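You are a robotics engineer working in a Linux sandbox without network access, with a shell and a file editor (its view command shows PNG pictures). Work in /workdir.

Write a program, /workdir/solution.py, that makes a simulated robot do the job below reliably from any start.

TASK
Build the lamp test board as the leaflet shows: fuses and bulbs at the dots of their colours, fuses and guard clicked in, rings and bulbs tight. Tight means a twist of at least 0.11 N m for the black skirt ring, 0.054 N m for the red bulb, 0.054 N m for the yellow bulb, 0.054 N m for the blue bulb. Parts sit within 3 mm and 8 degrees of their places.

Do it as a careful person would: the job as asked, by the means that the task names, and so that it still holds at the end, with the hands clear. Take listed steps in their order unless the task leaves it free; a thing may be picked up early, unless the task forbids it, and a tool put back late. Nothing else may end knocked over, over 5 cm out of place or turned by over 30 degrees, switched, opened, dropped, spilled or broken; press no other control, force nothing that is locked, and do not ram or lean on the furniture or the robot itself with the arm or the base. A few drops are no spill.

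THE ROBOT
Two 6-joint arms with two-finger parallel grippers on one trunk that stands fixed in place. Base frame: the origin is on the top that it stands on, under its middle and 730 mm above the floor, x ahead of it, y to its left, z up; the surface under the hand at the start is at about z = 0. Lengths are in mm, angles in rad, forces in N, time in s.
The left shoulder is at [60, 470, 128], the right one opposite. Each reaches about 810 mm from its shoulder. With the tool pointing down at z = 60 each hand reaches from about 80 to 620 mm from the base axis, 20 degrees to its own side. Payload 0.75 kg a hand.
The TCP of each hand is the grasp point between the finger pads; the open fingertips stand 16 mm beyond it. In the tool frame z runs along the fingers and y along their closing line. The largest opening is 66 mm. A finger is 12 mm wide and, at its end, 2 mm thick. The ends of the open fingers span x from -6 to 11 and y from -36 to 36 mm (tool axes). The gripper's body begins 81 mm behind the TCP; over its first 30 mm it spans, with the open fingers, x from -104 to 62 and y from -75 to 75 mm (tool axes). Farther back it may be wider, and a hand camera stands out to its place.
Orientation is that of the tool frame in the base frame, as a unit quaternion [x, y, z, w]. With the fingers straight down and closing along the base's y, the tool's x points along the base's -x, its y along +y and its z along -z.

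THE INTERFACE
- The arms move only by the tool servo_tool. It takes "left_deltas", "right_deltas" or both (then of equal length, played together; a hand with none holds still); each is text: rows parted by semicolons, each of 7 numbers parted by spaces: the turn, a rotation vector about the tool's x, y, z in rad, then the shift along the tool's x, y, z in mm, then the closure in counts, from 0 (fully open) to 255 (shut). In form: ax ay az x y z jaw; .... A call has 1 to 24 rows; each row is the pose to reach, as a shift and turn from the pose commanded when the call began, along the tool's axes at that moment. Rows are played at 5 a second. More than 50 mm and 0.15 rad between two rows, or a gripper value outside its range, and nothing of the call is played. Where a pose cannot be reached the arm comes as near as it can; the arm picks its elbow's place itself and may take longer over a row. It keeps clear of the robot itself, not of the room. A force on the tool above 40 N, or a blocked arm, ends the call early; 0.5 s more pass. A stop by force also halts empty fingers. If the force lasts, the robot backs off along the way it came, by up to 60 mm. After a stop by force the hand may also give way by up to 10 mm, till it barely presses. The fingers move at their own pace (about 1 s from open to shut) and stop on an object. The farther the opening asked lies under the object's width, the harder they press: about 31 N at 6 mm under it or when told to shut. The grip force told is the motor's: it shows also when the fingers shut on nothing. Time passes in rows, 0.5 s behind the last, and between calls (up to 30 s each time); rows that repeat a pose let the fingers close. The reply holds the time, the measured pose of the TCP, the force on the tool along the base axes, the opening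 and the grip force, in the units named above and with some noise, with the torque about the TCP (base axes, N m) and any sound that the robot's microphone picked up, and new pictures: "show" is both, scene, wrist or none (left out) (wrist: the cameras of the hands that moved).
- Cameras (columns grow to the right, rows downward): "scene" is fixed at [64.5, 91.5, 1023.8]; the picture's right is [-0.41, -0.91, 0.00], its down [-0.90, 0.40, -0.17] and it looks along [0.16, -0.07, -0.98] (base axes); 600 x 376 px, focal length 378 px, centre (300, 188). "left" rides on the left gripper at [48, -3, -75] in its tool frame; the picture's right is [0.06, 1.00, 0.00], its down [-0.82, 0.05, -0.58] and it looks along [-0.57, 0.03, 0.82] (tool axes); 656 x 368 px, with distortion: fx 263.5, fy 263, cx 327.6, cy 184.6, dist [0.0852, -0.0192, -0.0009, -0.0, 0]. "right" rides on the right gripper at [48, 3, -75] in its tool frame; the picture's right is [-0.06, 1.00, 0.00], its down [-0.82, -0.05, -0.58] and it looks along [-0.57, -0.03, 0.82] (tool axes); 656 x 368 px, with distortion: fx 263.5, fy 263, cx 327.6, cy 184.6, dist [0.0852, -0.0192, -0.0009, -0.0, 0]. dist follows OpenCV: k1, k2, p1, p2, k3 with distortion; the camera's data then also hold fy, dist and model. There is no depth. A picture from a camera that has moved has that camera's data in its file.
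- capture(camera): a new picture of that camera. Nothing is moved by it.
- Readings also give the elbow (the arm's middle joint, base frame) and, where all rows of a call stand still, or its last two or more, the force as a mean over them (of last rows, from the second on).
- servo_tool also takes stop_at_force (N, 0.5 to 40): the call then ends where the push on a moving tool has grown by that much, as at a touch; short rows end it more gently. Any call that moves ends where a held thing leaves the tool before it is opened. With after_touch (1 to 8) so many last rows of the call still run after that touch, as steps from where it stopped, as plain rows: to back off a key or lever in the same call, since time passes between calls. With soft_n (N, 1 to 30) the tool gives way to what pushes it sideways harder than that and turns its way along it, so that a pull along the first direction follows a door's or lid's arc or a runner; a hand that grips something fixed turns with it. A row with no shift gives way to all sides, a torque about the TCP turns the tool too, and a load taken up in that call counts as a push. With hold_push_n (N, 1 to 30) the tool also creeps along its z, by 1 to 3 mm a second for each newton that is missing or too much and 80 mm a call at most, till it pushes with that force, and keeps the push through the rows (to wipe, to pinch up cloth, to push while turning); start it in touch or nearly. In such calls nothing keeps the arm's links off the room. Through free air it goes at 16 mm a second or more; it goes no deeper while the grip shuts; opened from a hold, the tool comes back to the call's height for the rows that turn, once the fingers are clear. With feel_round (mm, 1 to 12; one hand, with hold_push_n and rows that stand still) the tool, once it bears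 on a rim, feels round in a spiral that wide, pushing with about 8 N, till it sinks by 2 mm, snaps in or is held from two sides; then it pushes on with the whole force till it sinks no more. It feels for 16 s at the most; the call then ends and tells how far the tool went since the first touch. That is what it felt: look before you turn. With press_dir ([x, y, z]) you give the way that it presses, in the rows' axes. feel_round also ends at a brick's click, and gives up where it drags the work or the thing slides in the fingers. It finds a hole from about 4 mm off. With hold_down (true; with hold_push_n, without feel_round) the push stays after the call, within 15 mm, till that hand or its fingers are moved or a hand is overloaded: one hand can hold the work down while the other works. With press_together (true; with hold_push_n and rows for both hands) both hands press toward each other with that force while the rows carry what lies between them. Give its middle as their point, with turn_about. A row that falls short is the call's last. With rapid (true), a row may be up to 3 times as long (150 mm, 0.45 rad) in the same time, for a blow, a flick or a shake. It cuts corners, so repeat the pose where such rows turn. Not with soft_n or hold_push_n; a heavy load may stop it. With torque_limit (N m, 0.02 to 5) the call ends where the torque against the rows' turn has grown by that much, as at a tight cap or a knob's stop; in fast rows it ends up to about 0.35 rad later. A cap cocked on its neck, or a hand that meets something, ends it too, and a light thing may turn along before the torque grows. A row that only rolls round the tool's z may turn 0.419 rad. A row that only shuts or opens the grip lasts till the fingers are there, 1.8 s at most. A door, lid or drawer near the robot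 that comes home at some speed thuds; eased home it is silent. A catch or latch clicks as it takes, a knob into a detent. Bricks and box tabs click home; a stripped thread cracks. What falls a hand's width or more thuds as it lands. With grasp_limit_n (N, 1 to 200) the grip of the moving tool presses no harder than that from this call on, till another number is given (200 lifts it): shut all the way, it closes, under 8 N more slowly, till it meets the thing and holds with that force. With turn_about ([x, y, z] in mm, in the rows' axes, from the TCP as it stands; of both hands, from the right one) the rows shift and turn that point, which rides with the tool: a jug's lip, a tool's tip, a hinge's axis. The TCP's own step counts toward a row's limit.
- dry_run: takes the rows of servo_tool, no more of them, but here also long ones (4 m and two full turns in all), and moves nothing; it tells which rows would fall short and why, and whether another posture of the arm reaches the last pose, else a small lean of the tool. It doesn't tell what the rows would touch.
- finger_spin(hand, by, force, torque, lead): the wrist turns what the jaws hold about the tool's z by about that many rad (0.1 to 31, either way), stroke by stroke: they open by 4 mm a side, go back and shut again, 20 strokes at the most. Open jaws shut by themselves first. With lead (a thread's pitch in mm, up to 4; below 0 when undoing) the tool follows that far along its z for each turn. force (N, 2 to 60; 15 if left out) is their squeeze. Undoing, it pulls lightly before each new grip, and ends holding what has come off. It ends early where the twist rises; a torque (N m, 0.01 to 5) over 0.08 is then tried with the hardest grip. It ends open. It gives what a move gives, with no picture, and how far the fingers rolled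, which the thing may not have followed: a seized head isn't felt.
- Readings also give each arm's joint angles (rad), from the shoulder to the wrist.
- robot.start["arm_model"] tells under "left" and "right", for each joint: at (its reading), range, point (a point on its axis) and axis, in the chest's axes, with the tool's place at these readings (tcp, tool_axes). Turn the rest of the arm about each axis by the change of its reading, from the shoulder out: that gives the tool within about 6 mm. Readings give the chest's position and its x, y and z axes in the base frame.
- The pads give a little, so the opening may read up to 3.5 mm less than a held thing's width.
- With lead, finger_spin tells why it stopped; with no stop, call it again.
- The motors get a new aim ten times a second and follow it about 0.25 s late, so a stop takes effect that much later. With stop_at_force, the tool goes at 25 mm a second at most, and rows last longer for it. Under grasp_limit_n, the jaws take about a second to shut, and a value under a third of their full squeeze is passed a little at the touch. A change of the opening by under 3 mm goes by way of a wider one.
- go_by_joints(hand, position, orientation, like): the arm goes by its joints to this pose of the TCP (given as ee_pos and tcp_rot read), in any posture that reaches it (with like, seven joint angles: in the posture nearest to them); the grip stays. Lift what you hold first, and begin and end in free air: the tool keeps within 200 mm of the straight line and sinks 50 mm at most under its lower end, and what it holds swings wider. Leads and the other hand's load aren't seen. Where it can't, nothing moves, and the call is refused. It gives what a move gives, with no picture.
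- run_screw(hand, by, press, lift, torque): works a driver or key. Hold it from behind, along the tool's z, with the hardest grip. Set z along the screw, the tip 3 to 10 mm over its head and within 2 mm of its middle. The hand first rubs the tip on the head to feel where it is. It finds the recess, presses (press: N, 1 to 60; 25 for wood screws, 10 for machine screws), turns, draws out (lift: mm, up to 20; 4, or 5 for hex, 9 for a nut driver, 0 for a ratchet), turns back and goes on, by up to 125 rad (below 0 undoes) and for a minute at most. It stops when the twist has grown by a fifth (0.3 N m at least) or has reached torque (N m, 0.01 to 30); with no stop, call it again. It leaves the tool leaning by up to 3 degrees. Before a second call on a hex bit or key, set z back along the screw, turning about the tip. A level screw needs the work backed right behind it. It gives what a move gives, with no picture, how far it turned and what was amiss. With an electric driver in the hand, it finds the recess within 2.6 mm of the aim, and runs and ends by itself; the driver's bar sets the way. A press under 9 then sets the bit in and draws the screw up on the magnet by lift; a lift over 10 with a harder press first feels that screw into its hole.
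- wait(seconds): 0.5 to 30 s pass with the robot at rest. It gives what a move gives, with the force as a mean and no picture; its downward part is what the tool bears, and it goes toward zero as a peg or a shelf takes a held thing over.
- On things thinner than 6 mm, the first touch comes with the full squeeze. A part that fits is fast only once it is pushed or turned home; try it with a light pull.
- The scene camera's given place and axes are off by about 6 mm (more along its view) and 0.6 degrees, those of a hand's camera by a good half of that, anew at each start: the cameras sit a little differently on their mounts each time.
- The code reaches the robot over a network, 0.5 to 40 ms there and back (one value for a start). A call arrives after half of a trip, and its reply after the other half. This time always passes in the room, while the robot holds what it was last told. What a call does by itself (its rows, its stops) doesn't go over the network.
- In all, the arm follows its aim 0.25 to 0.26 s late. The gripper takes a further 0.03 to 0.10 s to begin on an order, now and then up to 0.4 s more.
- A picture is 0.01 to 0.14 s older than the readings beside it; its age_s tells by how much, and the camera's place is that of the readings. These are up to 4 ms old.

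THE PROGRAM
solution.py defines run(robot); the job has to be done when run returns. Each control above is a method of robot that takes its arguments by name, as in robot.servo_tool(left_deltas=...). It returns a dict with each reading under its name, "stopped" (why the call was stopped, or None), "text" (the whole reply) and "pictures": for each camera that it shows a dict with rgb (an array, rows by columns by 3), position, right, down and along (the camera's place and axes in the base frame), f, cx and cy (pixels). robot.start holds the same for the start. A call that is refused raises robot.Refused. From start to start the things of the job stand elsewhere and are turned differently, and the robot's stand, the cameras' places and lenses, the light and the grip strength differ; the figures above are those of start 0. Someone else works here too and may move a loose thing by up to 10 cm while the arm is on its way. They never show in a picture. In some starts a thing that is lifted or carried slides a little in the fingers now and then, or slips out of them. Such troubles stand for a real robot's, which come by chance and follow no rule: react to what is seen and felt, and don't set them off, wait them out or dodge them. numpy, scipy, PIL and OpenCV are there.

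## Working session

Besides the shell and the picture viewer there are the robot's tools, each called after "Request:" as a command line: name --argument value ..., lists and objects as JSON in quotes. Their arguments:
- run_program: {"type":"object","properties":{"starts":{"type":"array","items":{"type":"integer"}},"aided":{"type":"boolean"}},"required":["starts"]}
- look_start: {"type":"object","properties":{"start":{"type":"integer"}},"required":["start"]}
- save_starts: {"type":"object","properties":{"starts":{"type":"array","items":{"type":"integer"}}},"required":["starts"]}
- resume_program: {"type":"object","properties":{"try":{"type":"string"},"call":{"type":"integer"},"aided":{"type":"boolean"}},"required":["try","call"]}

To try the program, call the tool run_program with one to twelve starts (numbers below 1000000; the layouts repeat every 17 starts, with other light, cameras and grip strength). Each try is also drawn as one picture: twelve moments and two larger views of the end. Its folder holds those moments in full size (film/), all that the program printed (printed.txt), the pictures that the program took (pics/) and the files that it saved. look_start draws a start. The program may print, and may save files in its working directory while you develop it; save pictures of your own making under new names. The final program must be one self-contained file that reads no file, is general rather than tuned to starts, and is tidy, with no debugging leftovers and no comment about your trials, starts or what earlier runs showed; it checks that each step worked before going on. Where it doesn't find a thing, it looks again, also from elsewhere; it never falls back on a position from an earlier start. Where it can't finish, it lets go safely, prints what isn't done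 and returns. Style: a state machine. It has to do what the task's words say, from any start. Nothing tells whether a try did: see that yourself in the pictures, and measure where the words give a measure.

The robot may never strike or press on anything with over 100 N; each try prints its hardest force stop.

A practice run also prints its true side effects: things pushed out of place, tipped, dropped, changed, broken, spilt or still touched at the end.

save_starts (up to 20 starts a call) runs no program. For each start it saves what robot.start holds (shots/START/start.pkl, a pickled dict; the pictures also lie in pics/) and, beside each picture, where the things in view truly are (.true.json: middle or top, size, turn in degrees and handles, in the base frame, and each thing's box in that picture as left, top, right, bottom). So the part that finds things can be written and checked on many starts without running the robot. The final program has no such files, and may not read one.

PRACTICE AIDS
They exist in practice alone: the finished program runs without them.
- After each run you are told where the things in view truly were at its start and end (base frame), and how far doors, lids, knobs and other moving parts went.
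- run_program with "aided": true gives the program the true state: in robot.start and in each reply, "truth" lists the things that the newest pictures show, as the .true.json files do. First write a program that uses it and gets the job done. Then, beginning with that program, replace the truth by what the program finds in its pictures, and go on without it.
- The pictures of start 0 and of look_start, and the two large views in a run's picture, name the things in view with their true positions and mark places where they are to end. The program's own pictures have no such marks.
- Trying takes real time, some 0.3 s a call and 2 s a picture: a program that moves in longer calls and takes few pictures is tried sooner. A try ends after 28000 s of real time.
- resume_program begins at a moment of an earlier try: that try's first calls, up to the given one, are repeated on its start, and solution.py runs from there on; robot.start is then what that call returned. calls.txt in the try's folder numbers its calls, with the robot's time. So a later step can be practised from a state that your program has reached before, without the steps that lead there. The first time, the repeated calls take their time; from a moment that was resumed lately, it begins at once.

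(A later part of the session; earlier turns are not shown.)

```bash
cd /workdir; ls; cmp solution.py keep/solution_026.py && echo same; wc -l src/*.py
```

```text
build.py
dev
keep
log.txt
pics
runs
shots
solution.py
src
start0
tmp
same
    94 src/a_geom.py
   332 src/b_view.py
   317 src/c_arm.py
    46 src/d_fingers.py
   112 src/e_board.py
    94 src/f_room.py
   395 src/g_parts.py
   252 src/h_station.py
   165 src/i_plan.py
   591 src/j_job.py
  2398 total
```

Request:
run_program --starts '[98,99,100,101,114,115,116,117,118,119,136]'

```text
start 98: the program ran to its end; ended at 1176 s after 793 calls; force stops 0; side effects: none; picture: runs/027_start98/film.png
truly, at the start (base frame, mm): wooden lamp base middle [157.0, 62.0, 17.0], turned -96.0 degrees; cream holder foot middle [-2.0, 247.0, 12.0], turned 55.0 degrees; brass lamp shell middle [371.0, -202.0, 13.0], turned -44.0 degrees; cream holder foot middle [346.0, 334.0, 12.0], turned 82.0 degrees; brass lamp shell middle [133.0, -265.0, 13.0], turned -138.0 degrees; cream holder foot middle [204.0, 322.0, 12.0], turned -140.0 degrees; brass lamp shell middle [282.0, -191.0, 13.0], turned 140.0 degrees; black skirt ring middle [65.0, -211.0, 14.0], turned 96.0 degrees; red bulb middle [295.0, 145.0, 41.0], turned -91.0 degrees; red fuse middle [271.0, -113.0, 14.0], turned -88.0 degrees; black skirt ring middle [137.0, -197.0, 14.0], turned 75.0 degrees; yellow bulb middle [294.0, 85.0, 41.0], turned -91.0 degrees; yellow fuse middle [289.0, 15.0, 5.0], turned -101.0 degrees; black skirt ring middle [202.0, -245.0, 14.0], turned -88.0 degrees; blue bulb middle [300.0, 250.0, 37.0], turned 81.0 degrees; blue fuse middle [270.0, -63.0, 14.0], turned -88.0 degrees
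truly, at the end (base frame, mm): wooden lamp base middle [156.0, 61.0, 17.0], turned -96.0 degrees; cream holder foot middle [170.0, -37.0, 31.0], turned 82.0 degrees; cream holder foot middle [191.0, 152.0, 31.0], turned 83.0 degrees; cream holder foot middle [180.0, 58.0, 31.0], turned -98.0 degrees; black skirt ring middle [180.0, 58.0, 43.0], turned 74.0 degrees; red bulb middle [191.0, 152.0, 66.0], turned 65.0 degrees; red fuse middle [120.0, 115.0, 32.0], turned -96.0 degrees; black skirt ring middle [191.0, 152.0, 43.0], turned 92.0 degrees; yellow bulb middle [180.0, 59.0, 66.0], turned 78.0 degrees; yellow fuse middle [115.0, 65.0, 31.0], turned -96.0 degrees; black skirt ring middle [170.0, -37.0, 43.0], turned -82.0 degrees; blue bulb middle [170.0, -37.0, 66.0], turned -142.0 degrees; blue fuse middle [109.0, 15.0, 31.0], turned -96.0 degrees; clear fuse guard middle [115.0, 65.0, 30.0], turned -96.0 degrees; black grid middle [340.0, -450.0, 15.0], turned -90.0 degrees; switch bar leaflet middle [486.0, -560.0, 133.0], turned -90.0 degrees
The lamp test board is built.

start 99: the program ran to its end; ended at 1111 s after 732 calls; force stops 0; side effects: none; picture: runs/027_start99/film.png
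truly, at the start (base frame, mm): wooden lamp base middle [262.0, 68.0, 17.0], turned -95.0 degrees; cream holder foot middle [252.0, 440.0, 12.0], turned -116.0 degrees; brass lamp shell middle [119.0, 55.0, 13.0], turned -135.0 degrees; cream holder foot middle [293.0, 298.0, 12.0], turned 121.0 degrees; brass lamp shell middle [83.0, -187.0, 13.0], turned -91.0 degrees; cream holder foot middle [51.0, 255.0, 12.0], turned -32.0 degrees; brass lamp shell middle [436.0, -151.0, 13.0], turned -17.0 degrees; black skirt ring middle [190.0, -146.0, 14.0], turned -121.0 degrees; red bulb middle [425.0, 160.0, 41.0], turned -81.0 degrees; red fuse middle [370.0, -75.0, 14.0], turned -90.0 degrees; black skirt ring middle [294.0, -156.0, 14.0], turned 97.0 degrees; yellow bulb middle [434.0, 101.0, 41.0], turned -81.0 degrees; yellow fuse middle [370.0, 25.0, 14.0], turned -90.0 degrees; black skirt ring middle [366.0, -176.0, 14.0], turned -89.0 degrees; blue bulb middle [435.0, 315.0, 37.0], turned 116.0 degrees; blue fuse middle [370.0, -25.0, 14.0], turned -90.0 degrees
truly, at the end (base frame, mm): wooden lamp base middle [221.0, 101.0, 17.0], turned -97.0 degrees; cream holder foot middle [256.0, 192.0, 31.0], turned -97.0 degrees; brass lamp shell middle [256.0, 192.0, 40.0], turned -101.0 degrees; cream holder foot middle [245.0, 98.0, 31.0], turned 82.0 degrees; cream holder foot middle [234.0, 3.0, 31.0], turned 82.0 degrees; black skirt ring middle [256.0, 192.0, 43.0], turned -98.0 degrees; red bulb middle [256.0, 192.0, 66.0], turned 89.0 degrees; red fuse middle [185.0, 155.0, 31.0], turned -97.0 degrees; black skirt ring middle [245.0, 98.0, 43.0], turned 119.0 degrees; yellow bulb middle [244.0, 99.0, 66.0], turned 74.0 degrees; yellow fuse middle [179.0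, 105.0, 31.0], turned -97.0 degrees; black skirt ring middle [234.0, 3.0, 43.0], turned -66.0 degrees; blue bulb middle [233.0, 3.0, 66.0], turned -119.0 degrees; blue fuse middle [173.0, 56.0, 31.0], turned -97.0 degrees; clear fuse guard middle [179.0, 106.0, 30.0], turned -96.0 degrees; grey back box middle [350.0, -510.0, 13.0], turned -90.0 degrees
The lamp test board is built.

start 100: the program ran to its end; ended at 1062 s after 707 calls; force stops 0; side effects: none; picture: runs/027_start100/film.png
truly, at the start (base frame, mm): wooden lamp base middle [252.0, 142.0, 17.0], turned -89.0 degrees; cream holder foot middle [352.0, 373.0, 12.0], turned 110.0 degrees; brass lamp shell middle [80.0, -62.0, 13.0], turned -44.0 degrees; cream holder foot middle [67.0, 244.0, 12.0], turned -165.0 degrees; brass lamp shell middle [127.0, 64.0, 13.0], turned 139.0 degrees; cream holder foot middle [334.0, 499.0, 12.0], turned 162.0 degrees; brass lamp shell middle [473.0, -142.0, 13.0], turned -121.0 degrees; black skirt ring middle [154.0, -140.0, 14.0], turned 178.0 degrees; red bulb middle [432.0, 217.0, 41.0], turned -83.0 degrees; red fuse middle [378.0, -14.0, 14.0], turned -92.0 degrees; black skirt ring middle [253.0, -118.0, 14.0], turned -96.0 degrees; yellow bulb middle [439.0, 157.0, 41.0], turned -83.0 degrees; yellow fuse middle [352.0, 179.0, 5.0], turned 109.0 degrees; black skirt ring middle [329.0, -156.0, 14.0], turned -120.0 degrees; blue bulb middle [424.0, 276.0, 41.0], turned -83.0 degrees; blue fuse middle [379.0, 36.0, 14.0], turned -92.0 degrees
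truly, at the end (base frame, mm): wooden lamp base middle [252.0, 142.0, 17.0], turned -89.0 degrees; cream holder foot middle [276.0, 142.0, 31.0], turned 89.0 degrees; brass lamp shell middle [277.0, 142.0, 40.0], turned 87.0 degrees; cream holder foot middle [277.0, 47.0, 31.0], turned -91.0 degrees; cream holder foot middle [275.0, 237.0, 31.0], turned 89.0 degrees; black skirt ring middle [276.0, 142.0, 43.0], turned -169.0 degrees; red bulb middle [276.0, 237.0, 66.0], turned 123.0 degrees; red fuse middle [210.0, 191.0, 31.0], turned -89.0 degrees; black skirt ring middle [275.0, 237.0, 43.0], turned -74.0 degrees; yellow bulb middle [277.0, 142.0, 66.0], turned 80.0 degrees; yellow fuse middle [210.0, 140.0, 31.0], turned 91.0 degrees; black skirt ring middle [277.0, 47.0, 43.0], turned -113.0 degrees; blue bulb middle [278.0, 47.0, 66.0], turned 64.0 degrees; blue fuse middle [211.0, 91.0, 31.0], turned -89.0 degrees; clear fuse guard middle [210.0, 141.0, 30.0], turned -89.0 degrees; grey back box middle [350.0, -460.0, 13.0], turned -90.0 degrees
The lamp test board is built.

start 101: the program ran to its end; ended at 1194 s after 826 calls; force stops 0; side effects: none; picture: runs/027_start101/film.png
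truly, at the start (base frame, mm): wooden lamp base middle [307.0, 59.0, 17.0], turned -87.0 degrees; cream holder foot middle [436.0, 418.0, 12.0], turned 57.0 degrees; brass lamp shell middle [169.0, 137.0, 13.0], turned -84.0 degrees; cream holder foot middle [500.0, 207.0, 12.0], turned -95.0 degrees; brass lamp shell middle [76.0, -241.0, 13.0], turned 88.0 degrees; cream holder foot middle [323.0, 363.0, 12.0], turned 178.0 degrees; brass lamp shell middle [378.0, -219.0, 13.0], turned 152.0 degrees; black skirt ring middle [222.0, -172.0, 14.0], turned 157.0 degrees; red bulb middle [423.0, 222.0, 41.0], turned -89.0 degrees; red fuse middle [443.0, -41.0, 14.0], turned -85.0 degrees; black skirt ring middle [303.0, -136.0, 14.0], turned -100.0 degrees; yellow bulb middle [424.0, 162.0, 41.0], turned -89.0 degrees; yellow fuse middle [435.0, 59.0, 14.0], turned -85.0 degrees; black skirt ring middle [432.0, -119.0, 14.0], turned -88.0 degrees; blue bulb middle [422.0, 282.0, 41.0], turned -89.0 degrees; blue fuse middle [439.0, 9.0, 14.0], turned -85.0 degrees
truly, at the end (base frame, mm): wooden lamp base middle [306.0, 59.0, 17.0], turned -88.0 degrees; cream holder foot middle [327.0, 155.0, 31.0], turned 92.0 degrees; cream holder foot middle [334.0, -36.0, 31.0], turned -88.0 degrees; brass lamp shell middle [334.0, -35.0, 40.0], turned 90.0 degrees; cream holder foot middle [331.0, 59.0, 31.0], turned 91.0 degrees; black skirt ring middle [334.0, -36.0, 43.0], turned 161.0 degrees; red bulb middle [327.0, 155.0, 66.0], turned 105.0 degrees; red fuse middle [263.0, 107.0, 31.0], turned -88.0 degrees; black skirt ring middle [331.0, 59.0, 43.0], turned -97.0 degrees; yellow bulb middle [331.0, 59.0, 66.0], turned 74.0 degrees; yellow fuse middle [265.0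, 57.0, 31.0], turned -88.0 degrees; black skirt ring middle [327.0, 155.0, 43.0], turned -19.0 degrees; blue bulb middle [334.0, -35.0, 66.0], turned 62.0 degrees; blue fuse middle [266.0, 7.0, 31.0], turned -88.0 degrees; clear fuse guard middle [265.0, 57.0, 30.0], turned -88.0 degrees; grey back box middle [400.0, -510.0, 13.0], turned -90.0 degrees
The lamp test board is built.

start 114: the program ran to its end; ended at 1257 s after 836 calls; force stops 0; side effects: none; picture: runs/027_start114/film.png
truly, at the start (base frame, mm): wooden lamp base middle [243.0, 89.0, 17.0], turned 51.0 degrees; cream holder foot middle [207.0, 310.0, 12.0], turned 79.0 degrees; cream holder foot middle [385.0, 349.0, 12.0], turned 76.0 degrees; brass lamp shell middle [521.0, -252.0, 13.0], turned -22.0 degrees; cream holder foot middle [505.0, 302.0, 12.0], turned 59.0 degrees; brass lamp shell middle [436.0, -220.0, 13.0], turned 154.0 degrees; black skirt ring middle [174.0, -169.0, 14.0], turned 8.0 degrees; red bulb middle [466.0, 142.0, 41.0], turned -98.0 degrees; red fuse middle [434.0, -133.0, 14.0], turned -93.0 degrees; black skirt ring middle [276.0, -255.0, 14.0], turned -100.0 degrees; yellow bulb middle [458.0, 82.0, 41.0], turned -98.0 degrees; yellow fuse middle [440.0, -33.0, 14.0], turned -93.0 degrees; black skirt ring middle [339.0, -147.0, 14.0], turned -134.0 degrees; blue bulb middle [475.0, 201.0, 41.0], turned -98.0 degrees; blue fuse middle [437.0, -83.0, 14.0], turned -93.0 degrees; clear fuse guard middle [487.0, -58.0, 11.0], turned 86.0 degrees
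truly, at the end (base frame, mm): wooden lamp base middle [243.0, 87.0, 17.0], turned 51.0 degrees; cream holder foot middle [224.0, 103.0, 31.0], turned 50.0 degrees; cream holder foot middle [285.0, 176.0, 31.0], turned 49.0 degrees; brass lamp shell middle [163.0, 29.0, 40.0], turned 46.0 degrees; cream holder foot middle [163.0, 29.0, 31.0], turned 49.0 degrees; black skirt ring middle [224.0, 103.0, 43.0], turned 12.0 degrees; red bulb middle [163.0, 29.0, 66.0], turned 70.0 degrees; red fuse middle [244.0, 23.0, 31.0], turned -129.0 degrees; black skirt ring middle [163.0, 29.0, 43.0], turned -67.0 degrees; yellow bulb middle [224.0, 104.0, 66.0], turned 54.0 degrees; yellow fuse middle [276.0, 61.0, 32.0], turned -129.0 degrees; black skirt ring middle [285.0, 176.0, 43.0], turned -69.0 degrees; blue bulb middle [285.0, 176.0, 66.0], turned 86.0 degrees; clear fuse guard middle [275.0, 61.0, 30.0], turned 50.0 degrees; grey dimmer module middle [335.0, -380.0, 14.0], turned -90.0 degrees; white outlet module middle [260.0, -380.0, 11.0], turned -90.0 degrees
The lamp test board is built.

start 115: the program ran to its end; ended at 1140 s after 726 calls; force stops 0; side effects: none; picture: runs/027_start115/film.png
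truly, at the start (base frame, mm): wooden lamp base middle [157.0, 62.0, 17.0], turned -96.0 degrees; cream holder foot middle [-2.0, 247.0, 12.0], turned 55.0 degrees; brass lamp shell middle [371.0, -202.0, 13.0], turned -44.0 degrees; cream holder foot middle [346.0, 334.0, 12.0], turned 82.0 degrees; brass lamp shell middle [133.0, -265.0, 13.0], turned -138.0 degrees; cream holder foot middle [204.0, 322.0, 12.0], turned -140.0 degrees; brass lamp shell middle [282.0, -191.0, 13.0], turned 140.0 degrees; black skirt ring middle [65.0, -211.0, 14.0], turned 95.0 degrees; red bulb middle [295.0, 145.0, 41.0], turned -91.0 degrees; red fuse middle [271.0, -113.0, 14.0], turned -88.0 degrees; black skirt ring middle [137.0, -197.0, 14.0], turned 75.0 degrees; yellow bulb middle [294.0, 85.0, 41.0], turned -91.0 degrees; yellow fuse middle [289.0, 15.0, 5.0], turned -101.0 degrees; black skirt ring middle [202.0, -245.0, 14.0], turned -88.0 degrees; blue bulb middle [300.0, 249.0, 37.0], turned 81.0 degrees; blue fuse middle [270.0, -63.0, 14.0], turned -88.0 degrees
truly, at the end (base frame, mm): wooden lamp base middle [157.0, 62.0, 17.0], turned -96.0 degrees; cream holder foot middle [171.0, -35.0, 31.0], turned -96.0 degrees; cream holder foot middle [191.0, 154.0, 31.0], turned 82.0 degrees; cream holder foot middle [181.0, 59.0, 31.0], turned -98.0 degrees; black skirt ring middle [181.0, 59.0, 43.0], turned 72.0 degrees; red bulb middle [192.0, 153.0, 66.0], turned 60.0 degrees; red fuse middle [121.0, 117.0, 32.0], turned -96.0 degrees; black skirt ring middle [191.0, 154.0, 43.0], turned 46.0 degrees; yellow bulb middle [181.0, 59.0, 66.0], turned 81.0 degrees; yellow fuse middle [116.0, 67.0, 31.0], turned -96.0 degrees; black skirt ring middle [171.0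, -35.0, 43.0], turned -72.0 degrees; blue bulb middle [171.0, -35.0, 66.0], turned -139.0 degrees; blue fuse middle [110.0, 18.0, 31.0], turned -96.0 degrees; clear fuse guard middle [116.0, 67.0, 30.0], turned -96.0 degrees; black grid middle [340.0, -450.0, 15.0], turned -90.0 degrees; red switch module middle [260.0, -380.0, 13.0], turned -90.0 degrees
The lamp test board is built.

start 116: the program ran to its end; ended at 1159 s after 772 calls; force stops 0; side effects: none; picture: runs/027_start116/film.png
truly, at the start (base frame, mm): wooden lamp base middle [262.0, 68.0, 17.0], turned -95.0 degrees; cream holder foot middle [252.0, 440.0, 12.0], turned -116.0 degrees; brass lamp shell middle [119.0, 55.0, 13.0], turned -135.0 degrees; cream holder foot middle [293.0, 298.0, 12.0], turned 121.0 degrees; brass lamp shell middle [83.0, -187.0, 13.0], turned -91.0 degrees; cream holder foot middle [51.0, 255.0, 12.0], turned -32.0 degrees; brass lamp shell middle [436.0, -151.0, 13.0], turned -17.0 degrees; black skirt ring middle [190.0, -146.0, 14.0], turned -121.0 degrees; red bulb middle [425.0, 160.0, 41.0], turned -81.0 degrees; red fuse middle [370.0, -75.0, 14.0], turned -90.0 degrees; black skirt ring middle [294.0, -156.0, 14.0], turned 97.0 degrees; yellow bulb middle [434.0, 101.0, 41.0], turned -81.0 degrees; yellow fuse middle [370.0, 25.0, 14.0], turned -90.0 degrees; black skirt ring middle [366.0, -176.0, 14.0], turned -89.0 degrees; blue bulb middle [435.0, 315.0, 37.0], turned 116.0 degrees; blue fuse middle [370.0, -25.0, 14.0], turned -90.0 degrees
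truly, at the end (base frame, mm): wooden lamp base middle [262.0, 67.0, 17.0], turned -95.0 degrees; cream holder foot middle [293.0, 161.0, 31.0], turned -96.0 degrees; cream holder foot middle [285.0, 65.0, 31.0], turned 84.0 degrees; brass lamp shell middle [277.0, -29.0, 40.0], turned -99.0 degrees; cream holder foot middle [278.0, -29.0, 31.0], turned 85.0 degrees; black skirt ring middle [293.0, 161.0, 43.0], turned -96.0 degrees; red bulb middle [293.0, 161.0, 66.0], turned 90.0 degrees; red fuse middle [224.0, 120.0, 31.0], turned -95.0 degrees; black skirt ring middle [285.0, 65.0, 43.0], turned 113.0 degrees; yellow bulb middle [285.0, 66.0, 66.0], turned 77.0 degrees; yellow fuse middle [220.0, 70.0, 31.0], turned -95.0 degrees; black skirt ring middle [278.0, -29.0, 43.0], turned -70.0 degrees; blue bulb middle [277.0, -29.0, 66.0], turned -119.0 degrees; blue fuse middle [216.0, 22.0, 31.0], turned -95.0 degrees; clear fuse guard middle [220.0, 71.0, 30.0], turned -94.0 degrees; grey back box middle [350.0, -510.0, 13.0], turned -90.0 degrees
The lamp test board is built.

start 117: the program ran to its end; ended at 1067 s after 715 calls; force stops 0; side effects: none; picture: runs/027_start117/film.png
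truly, at the start (base frame, mm): wooden lamp base middle [252.0, 142.0, 17.0], turned -89.0 degrees; cream holder foot middle [352.0, 373.0, 12.0], turned 110.0 degrees; brass lamp shell middle [80.0, -62.0, 13.0], turned -44.0 degrees; cream holder foot middle [67.0, 244.0, 12.0], turned -165.0 degrees; brass lamp shell middle [127.0, 64.0, 13.0], turned 139.0 degrees; cream holder foot middle [334.0, 499.0, 12.0], turned 162.0 degrees; brass lamp shell middle [473.0, -142.0, 13.0], turned -121.0 degrees; black skirt ring middle [154.0, -140.0, 14.0], turned 178.0 degrees; red bulb middle [432.0, 217.0, 41.0], turned -83.0 degrees; red fuse middle [378.0, -14.0, 14.0], turned -92.0 degrees; black skirt ring middle [253.0, -118.0, 14.0], turned -96.0 degrees; yellow bulb middle [439.0, 157.0, 41.0], turned -83.0 degrees; yellow fuse middle [352.0, 179.0, 5.0], turned 109.0 degrees; black skirt ring middle [329.0, -156.0, 14.0], turned -120.0 degrees; blue bulb middle [424.0, 276.0, 41.0], turned -83.0 degrees; blue fuse middle [379.0, 36.0, 14.0], turned -92.0 degrees
truly, at the end (base frame, mm): wooden lamp base middle [253.0, 141.0, 17.0], turned -89.0 degrees; cream holder foot middle [277.0, 142.0, 31.0], turned 89.0 degrees; cream holder foot middle [278.0, 47.0, 31.0], turned -91.0 degrees; brass lamp shell middle [276.0, 237.0, 40.0], turned -93.0 degrees; cream holder foot middle [276.0, 237.0, 31.0], turned 90.0 degrees; brass lamp shell middle [277.0, 47.0, 40.0], turned -94.0 degrees; black skirt ring middle [277.0, 142.0, 43.0], turned -165.0 degrees; red bulb middle [276.0, 237.0, 66.0], turned 98.0 degrees; red fuse middle [210.0, 190.0, 31.0], turned -89.0 degrees; black skirt ring middle [276.0, 237.0, 43.0], turned -63.0 degrees; yellow bulb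 middle [277.0, 142.0, 66.0], turned 65.0 degrees; yellow fuse middle [211.0, 140.0, 31.0], turned 91.0 degrees; black skirt ring middle [278.0, 47.0, 43.0], turned -106.0 degrees; blue bulb middle [277.0, 47.0, 66.0], turned 62.0 degrees; blue fuse middle [211.0, 90.0, 31.0], turned -89.0 degrees; clear fuse guard middle [211.0, 141.0, 30.0], turned -89.0 degrees
The lamp test board is built.

start 118: the program ran to its end; ended at 1129 s after 756 calls; force stops 0; side effects: none; picture: runs/027_start118/film.png
truly, at the start (base frame, mm): wooden lamp base middle [307.0, 59.0, 17.0], turned -87.0 degrees; cream holder foot middle [435.0, 419.0, 12.0], turned 57.0 degrees; brass lamp shell middle [169.0, 137.0, 13.0], turned -84.0 degrees; cream holder foot middle [500.0, 207.0, 12.0], turned -95.0 degrees; brass lamp shell middle [76.0, -241.0, 13.0], turned 88.0 degrees; cream holder foot middle [323.0, 363.0, 12.0], turned 178.0 degrees; brass lamp shell middle [378.0, -218.0, 13.0], turned 152.0 degrees; black skirt ring middle [222.0, -172.0, 14.0], turned 157.0 degrees; red bulb middle [423.0, 222.0, 41.0], turned -89.0 degrees; red fuse middle [443.0, -41.0, 14.0], turned -85.0 degrees; black skirt ring middle [303.0, -136.0, 14.0], turned -100.0 degrees; yellow bulb middle [424.0, 162.0, 41.0], turned -89.0 degrees; yellow fuse middle [435.0, 59.0, 14.0], turned -85.0 degrees; black skirt ring middle [432.0, -118.0, 14.0], turned -88.0 degrees; blue bulb middle [422.0, 282.0, 41.0], turned -89.0 degrees; blue fuse middle [439.0, 9.0, 14.0], turned -85.0 degrees
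truly, at the end (base frame, mm): wooden lamp base middle [309.0, 61.0, 17.0], turned -87.0 degrees; cream holder foot middle [327.0, 158.0, 31.0], turned 92.0 degrees; cream holder foot middle [338.0, -33.0, 31.0], turned -88.0 degrees; brass lamp shell middle [338.0, -33.0, 40.0], turned 89.0 degrees; cream holder foot middle [332.0, 62.0, 31.0], turned 93.0 degrees; black skirt ring middle [338.0, -33.0, 43.0], turned 159.0 degrees; red bulb middle [327.0, 158.0, 66.0], turned 106.0 degrees; red fuse middle [264.0, 108.0, 31.0], turned -87.0 degrees; black skirt ring middle [332.0, 62.0, 43.0], turned -99.0 degrees; yellow bulb middle [332.0, 62.0, 66.0], turned 81.0 degrees; yellow fuse middle [267.0, 58.0, 31.0], turned -87.0 degrees; black skirt ring middle [327.0, 158.0, 43.0], turned -19.0 degrees; blue bulb middle [338.0, -33.0, 66.0], turned 61.0 degrees; blue fuse middle [270.0, 8.0, 31.0], turned -87.0 degrees; clear fuse guard middle [267.0, 59.0, 30.0], turned -87.0 degrees; grey back box middle [400.0, -510.0, 13.0], turned -90.0 degrees
The lamp test board is built.

start 119: the program ran to its end; ended at 1188 s after 776 calls; force stops 0; side effects: none; picture: runs/027_start119/film.png
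truly, at the start (base frame, mm): wooden lamp base middle [242.0, -43.0, 17.0], turned -84.0 degrees; cream holder foot middle [93.0, 14.0, 12.0], turned 65.0 degrees; brass lamp shell middle [175.0, -272.0, 13.0], turned 10.0 degrees; cream holder foot middle [194.0, 200.0, 12.0], turned 99.0 degrees; brass lamp shell middle [252.0, -369.0, 13.0], turned -98.0 degrees; cream holder foot middle [369.0, 265.0, 12.0], turned 67.0 degrees; brass lamp shell middle [511.0, -286.0, 13.0], turned 2.0 degrees; black skirt ring middle [65.0, -196.0, 14.0], turned 43.0 degrees; red bulb middle [408.0, 33.0, 41.0], turned -106.0 degrees; red fuse middle [367.0, -224.0, 9.0], turned -162.0 degrees; black skirt ring middle [268.0, -254.0, 14.0], turned -113.0 degrees; yellow bulb middle [391.0, -24.0, 41.0], turned -106.0 degrees; yellow fuse middle [370.0, -116.0, 14.0], turned -88.0 degrees; black skirt ring middle [341.0, -320.0, 14.0], turned 104.0 degrees; blue bulb middle [424.0, 91.0, 41.0], turned -106.0 degrees; blue fuse middle [371.0, -166.0, 14.0], turned -88.0 degrees
truly, at the end (base frame, mm): wooden lamp base middle [243.0, -42.0, 17.0], turned -84.0 degrees; cream holder foot middle [276.0, -135.0, 31.0], turned 96.0 degrees; cream holder foot middle [266.0, -39.0, 31.0], turned 94.0 degrees; cream holder foot middle [257.0, 55.0, 31.0], turned 96.0 degrees; black skirt ring middle [257.0, 55.0, 43.0], turned 20.0 degrees; red bulb middle [257.0, 55.0, 66.0], turned 78.0 degrees; red fuse middle [196.0, 4.0, 31.0], turned -84.0 degrees; black skirt ring middle [266.0, -39.0, 43.0], turned -93.0 degrees; yellow bulb middle [267.0, -39.0, 66.0], turned 79.0 degrees; yellow fuse middle [201.0, -46.0, 31.0], turned -84.0 degrees; black skirt ring middle [276.0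, -135.0, 43.0], turned 126.0 degrees; blue bulb middle [276.0, -135.0, 66.0], turned 19.0 degrees; blue fuse middle [206.0, -96.0, 31.0], turned -84.0 degrees; clear fuse guard middle [201.0, -47.0, 30.0], turned -84.0 degrees; grey dimmer module middle [285.0, -480.0, 14.0], turned -90.0 degrees; black pilot module middle [285.0, -420.0, 14.0], turned -90.0 degrees
The lamp test board is built.

start 136: the program ran to its end; ended at 1254 s after 842 calls; force stops 0; side effects: none; picture: runs/027_start136/film.png
truly, at the start (base frame, mm): wooden lamp base middle [242.0, -43.0, 17.0], turned -84.0 degrees; cream holder foot middle [93.0, 14.0, 12.0], turned 65.0 degrees; brass lamp shell middle [175.0, -272.0, 13.0], turned 11.0 degrees; cream holder foot middle [194.0, 200.0, 12.0], turned 99.0 degrees; brass lamp shell middle [252.0, -369.0, 13.0], turned -98.0 degrees; cream holder foot middle [369.0, 265.0, 12.0], turned 67.0 degrees; brass lamp shell middle [511.0, -286.0, 13.0], turned 2.0 degrees; black skirt ring middle [65.0, -196.0, 14.0], turned 43.0 degrees; red bulb middle [408.0, 33.0, 41.0], turned -106.0 degrees; red fuse middle [367.0, -223.0, 9.0], turned -162.0 degrees; black skirt ring middle [269.0, -254.0, 14.0], turned -113.0 degrees; yellow bulb middle [391.0, -24.0, 41.0], turned -106.0 degrees; yellow fuse middle [370.0, -116.0, 14.0], turned -88.0 degrees; black skirt ring middle [341.0, -320.0, 14.0], turned 104.0 degrees; blue bulb middle [424.0, 91.0, 41.0], turned -106.0 degrees; blue fuse middle [371.0, -166.0, 14.0], turned -88.0 degrees
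truly, at the end (base frame, mm): wooden lamp base middle [242.0, -42.0, 17.0], turned -84.0 degrees; cream holder foot middle [276.0, -134.0, 31.0], turned 95.0 degrees; brass lamp shell middle [257.0, 54.0, 40.0], turned -87.0 degrees; cream holder foot middle [266.0, -40.0, 31.0], turned 94.0 degrees; cream holder foot middle [256.0, 54.0, 31.0], turned 95.0 degrees; black skirt ring middle [256.0, 54.0, 43.0], turned 20.0 degrees; red bulb middle [257.0, 54.0, 66.0], turned 78.0 degrees; red fuse middle [195.0, 4.0, 31.0], turned -84.0 degrees; black skirt ring middle [266.0, -40.0, 43.0], turned -93.0 degrees; yellow bulb middle [266.0, -40.0, 66.0], turned 76.0 degrees; yellow fuse middle [200.0, -47.0, 31.0], turned -84.0 degrees; black skirt ring middle [276.0, -134.0, 43.0], turned 125.0 degrees; blue bulb middle [276.0, -134.0, 66.0], turned 18.0 degrees; blue fuse middle [205.0, -96.0, 31.0], turned -84.0 degrees; clear fuse guard middle [200.0, -47.0, 30.0], turned -84.0 degrees; grey dimmer module middle [285.0, -480.0, 14.0], turned -90.0 degrees
The lamp test board is built.
```

View /workdir/runs/027_start114/film.png

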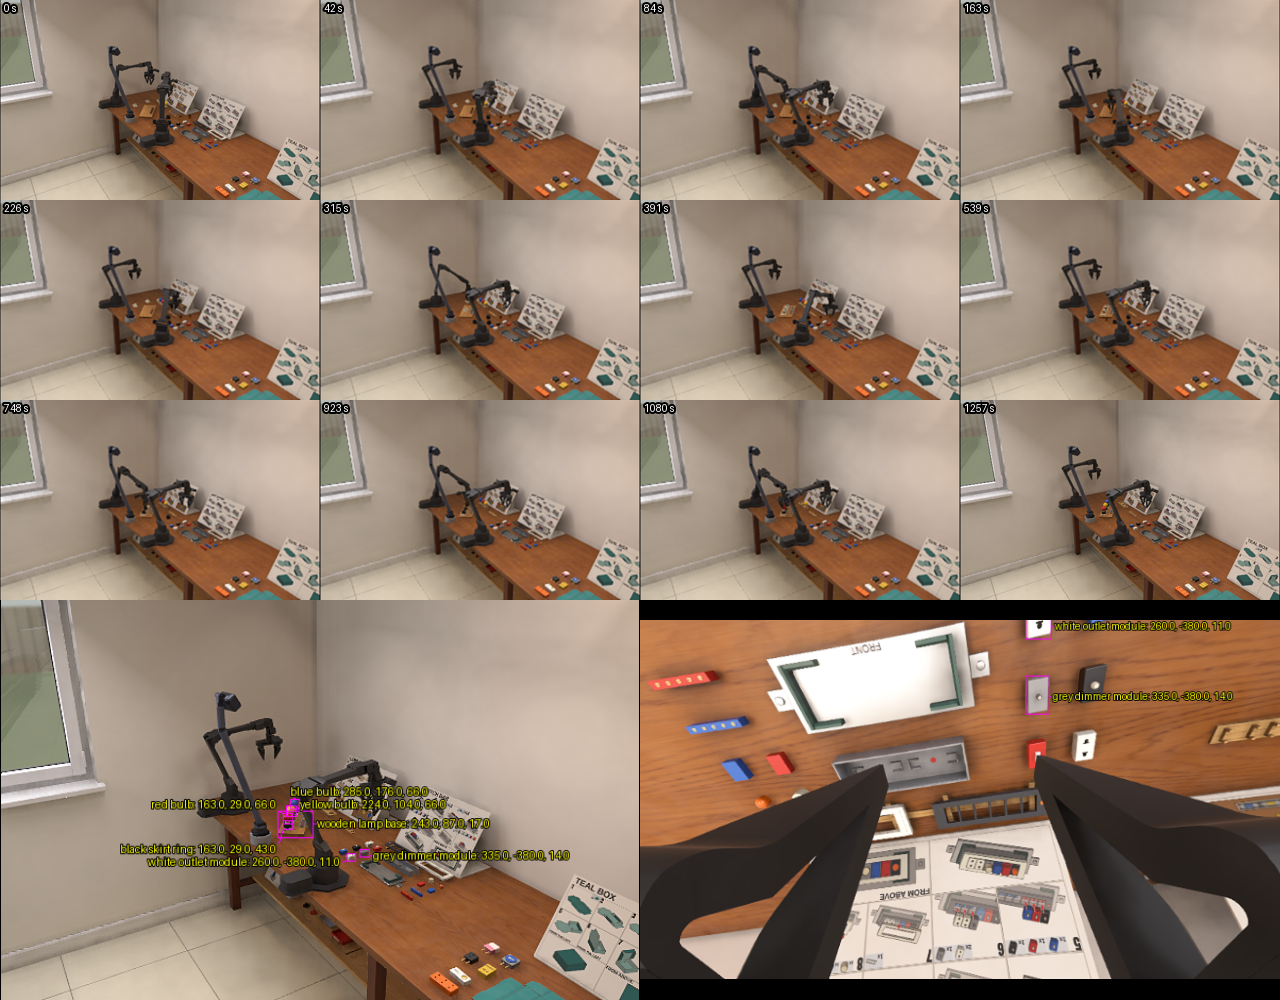

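View /workdir/runs/027_start99/film.png

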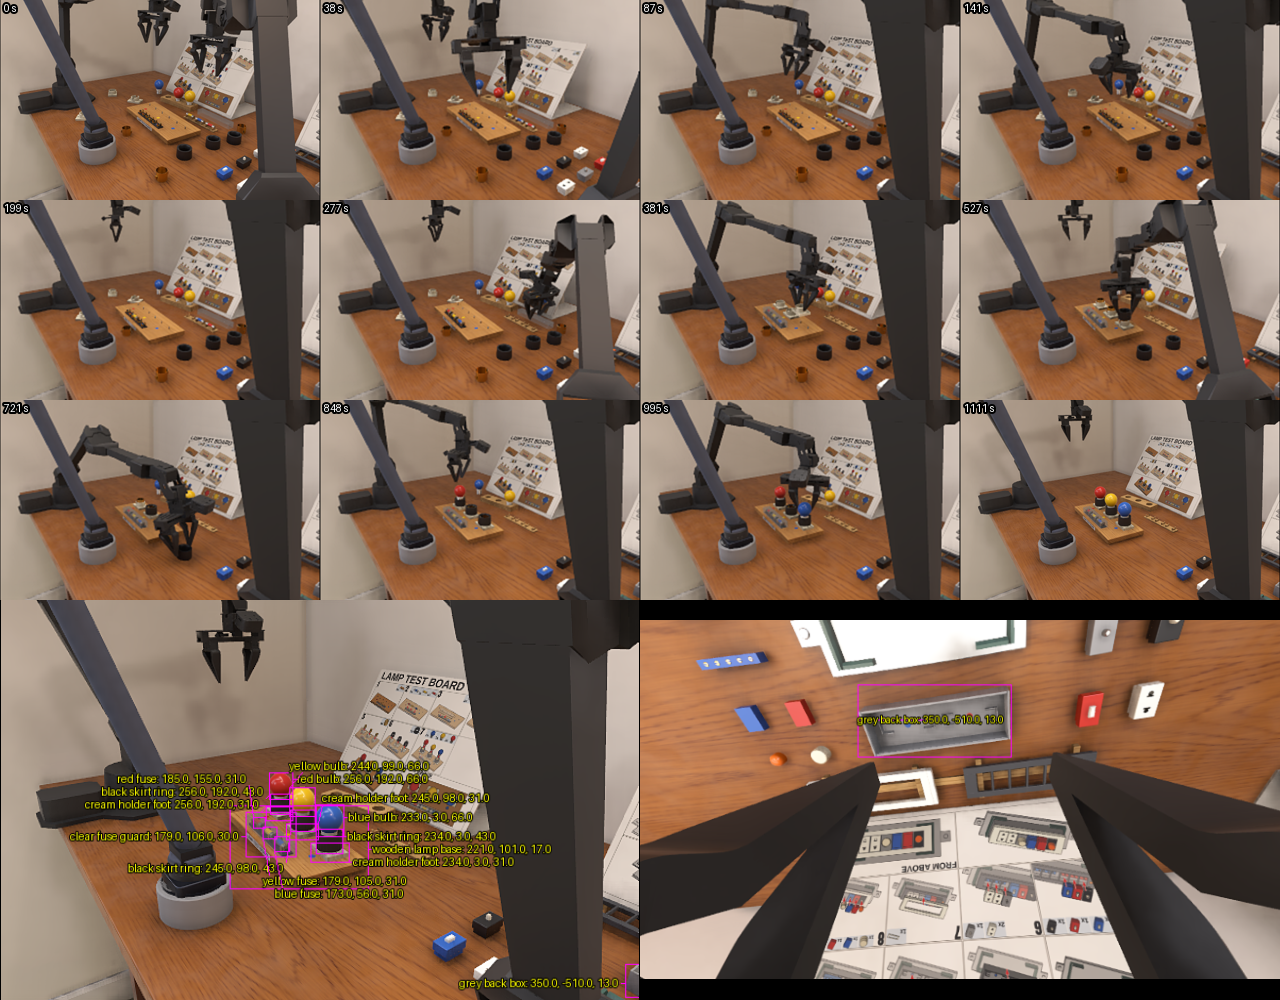

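```bash
cd /workdir; ls runs/027_start114 runs/027_start114/film; ls runs/027_start114/pics | wc -l; ls runs/027_start114/pics | tail -8; cat runs/027_start114/printed.txt | head; head -c 1500 runs/027_start99/calls.txt
```

```text
runs/027_start114:
calls.txt
film
film.png
pics
printed.txt
solution.py

runs/027_start114/film:
00_0s.png
01_42s.png
02_84s.png
03_163s.png
04_226s.png
05_315s.png
06_391s.png
07_539s.png
08_748s.png
09_923s.png
10_1080s.png
11_1257s.png
230
848_left.json
848_left.png
861_left.json
861_left.png
865_left.json
865_left.png
890_left.json
890_left.png
The lamp test board is built.
1 0.8 s go_by_joints
2 4.3 s servo_tool
3 5.0 s go_by_joints
4 7.5 s servo_tool
5 8.3 s servo_tool
6 10.9 s servo_tool
7 11.6 s servo_tool
8 13.7 s servo_tool
9 14.4 s servo_tool
10 17.7 s servo_tool
11 18.4 s servo_tool
12 21.7 s servo_tool
13 22.4 s servo_tool
14 24.9 s servo_tool
15 27.6 s servo_tool
16 28.3 s servo_tool
17 30.9 s servo_tool
18 31.7 s servo_tool
19 33.8 s servo_tool
20 34.5 s servo_tool
21 37.8 s servo_tool
22 38.5 s servo_tool
23 41.7 s servo_tool
24 42.4 s servo_tool
25 46.8 s servo_tool
26 47.5 s servo_tool
27 50.5 s servo_tool
28 51.2 s servo_tool
29 54.8 s servo_tool
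30 55.5 s servo_tool
31 58.2 s servo_tool
32 58.9 s servo_tool
33 63.0 s servo_tool
34 63.7 s servo_tool
35 66.9 s servo_tool
36 67.6 s servo_tool
37 70.8 s servo_tool
38 71.5 s servo_tool
39 73.9 s servo_tool
40 74.6 s servo_tool
41 79.4 s servo_tool
42 83.3 s servo_tool
43 84.1 s servo_tool
44 87.3 s servo_tool
45 88.0 s servo_tool
46 91.4 s servo_tool
47 92.1 s servo_tool
48 94.7 s servo_tool
49 95.4 s servo_tool
50 99.2 s servo_tool
51 99.9 s servo_tool
52 103.1 s servo_tool
53 103.8 s servo_tool
54 107.0 s servo_tool
55 107.7 s servo_tool
56 109.9 s servo_tool
57 110.6 s servo_tool
58 140.6 s dry_run
59 140.7 s dry_run
60 143.8 s servo_tool
61 144.5 s servo_tool
62 146.1 s servo_tool
63 147.0 s servo_tool
64 147.7 s servo_tool
65 148.8 s servo_tool
66 150.4 s servo_tool
67 152.5 s servo_tool
68 153.2 s servo_tool
69 154.8 s servo_tool
70 155.5 s servo_tool
71 157.5 s servo_tool
72 15
```

```bash
cd /workdir; rm -f tmp/a.png; sed -n 58,130p runs/027_start99/calls.txt | tr '\n' ';' ; echo; ls runs/027_start99/pics/*.png | sed 's/.*\///' | sed -n 30,50p | tr '\n' ' '; echo; ls runs/027_start114/pics/*.png | sed 's/.*\///' | sed -n 30,70p | tr '\n' ' '; cat tmp/show.py
```

```text
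58 140.6 s dry_run;59 140.7 s dry_run;60 143.8 s servo_tool;61 144.5 s servo_tool;62 146.1 s servo_tool;63 147.0 s servo_tool;64 147.7 s servo_tool;65 148.8 s servo_tool;66 150.4 s servo_tool;67 152.5 s servo_tool;68 153.2 s servo_tool;69 154.8 s servo_tool;70 155.5 s servo_tool;71 157.5 s servo_tool;72 158.2 s servo_tool;73 160.7 s servo_tool;74 161.4 s servo_tool;75 162.6 s servo_tool;76 163.5 s servo_tool;77 164.4 s servo_tool;78 165.3 s servo_tool;79 166.2 s servo_tool;80 167.2 s servo_tool;81 168.1 s servo_tool;82 168.8 s servo_tool;83 169.7 s servo_tool;84 171.0 s servo_tool;85 171.2 s dry_run;86 171.2 s dry_run;87 172.3 s servo_tool;88 173.0 s servo_tool;89 174.6 s servo_tool;90 175.8 s servo_tool;91 176.7 s servo_tool;92 177.4 s servo_tool;93 178.5 s servo_tool;94 180.0 s servo_tool;95 182.3 s servo_tool;96 183.1 s servo_tool;97 184.2 s servo_tool;98 185.1 s servo_tool;99 186.1 s servo_tool;100 187.0 s servo_tool;101 188.1 s servo_tool;102 189.2 s servo_tool;103 190.3 s servo_tool;104 191.0 s servo_tool;105 192.0 s servo_tool;106 193.5 s servo_tool;107 194.6 s servo_tool;108 199.1 s servo_tool;109 199.2 s dry_run;110 199.2 s dry_run;111 203.5 s servo_tool;112 204.2 s servo_tool;113 205.8 s servo_tool;114 206.9 s servo_tool;115 207.9 s servo_tool;116 208.6 s servo_tool;117 209.7 s servo_tool;118 211.2 s servo_tool;119 213.6 s servo_tool;120 214.3 s servo_tool;121 215.4 s servo_tool;122 216.4 s servo_tool;123 217.3 s servo_tool;124 218.4 s servo_tool;125 219.5 s servo_tool;126 220.2 s servo_tool;127 221.2 s servo_tool;128 222.7 s servo_tool;129 224.2 s servo_tool;130 229.1 s servo_tool;
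077_left.png 085_left.png 087_left.png 090_left.png 092_left.png 107_left.png 116_left.png 128_left.png 134_right.png 143_right.png 153_right.png 160_left.png 169_left.png 178_left.png 190_left.png 195_right.png 203_right.png 227_right.png 233_left.png 242_left.png 252_left.png 
078_right.png 087_right.png 103_right.png 117_right.png 122_right.png 132_right.png 148_right.png 153_right.png 160_right.png 171_right.png 176_right.png 183_right.png 198_right.png 204_left.png 212_left.png 223_left.png 227_left.png 235_left.png 250_left.png 254_left.png 263_left.png 283_left.png 288_right.png 298_right.png 316_right.png 320_right.png 329_right.png 342_right.png 345_right.png 362_right.png 373_right.png 389_right.png 393_right.png 398_right.png 406_right.png 424_left.png 431_left.png 444_left.png 447_left.png 460_left.png 464_left.png # show.py run:pic[:x,y,z[:r]] ...  -> tmp/a.png  (crop round a point; default: 30 mm below the tool)
from load import *
import os
if os.path.exists('tmp/a.png'): os.remove('tmp/a.png')
ims=[]
for a in sys.argv[1:]:
    f=a.split(':'); v=next(views('runs/'+f[0],lambda e:e['pic']==int(f[1])))
    p=np.array(f[2].split(','),float) if len(f)>2 and ',' in f[2] else apply(v.e['tool'],(0,0,float(f[2]) if len(f)>2 and f[2] else 40))
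    ims.append(crop(v,p,float(f[3]) if len(f)>3 else 50,330))
while len(ims)%3 and len(ims)>3: ims.append(ims[0]*0)
cv2.imwrite('tmp/a.png',np.vstack([np.hstack(ims[i:i+3]) for i in range(0,len(ims),3)]))
```

```bash
cd /workdir; cat > tmp/m2.py <<'E'
import cv2,sys,numpy as np,os
ims=[]
for a in sys.argv[1:]:
    r,p=a.split(':'); im=cv2.imread(f'runs/{r}/pics/{p}.png'); im=cv2.resize(im[::-1,::-1].copy(),(437,245),interpolation=cv2.INTER_AREA)
    cv2.putText(im,a,(4,14),0,.45,(0,255,255),1); ims.append(im)
while len(ims)%3: ims.append(ims[0]*0)
cv2.imwrite('tmp/a.png',np.vstack([np.hstack(ims[i:i+3]) for i in range(0,len(ims),3)]))
E
ls runs/027_start99/pics/*.png | sed 's/.*\///' | sed -n 24,31p | tr '\n' ' '; python3 tmp/m2.py 027_start99:077_left 027_start99:085_left 027_start99:087_left 027_start114:160_right 027_start114:171_right 027_start114:198_right
```

```text
059_left.png 062_left.png 064_left.png 067_left.png 070_left.png 072_left.png 077_left.png 085_left.png 
```

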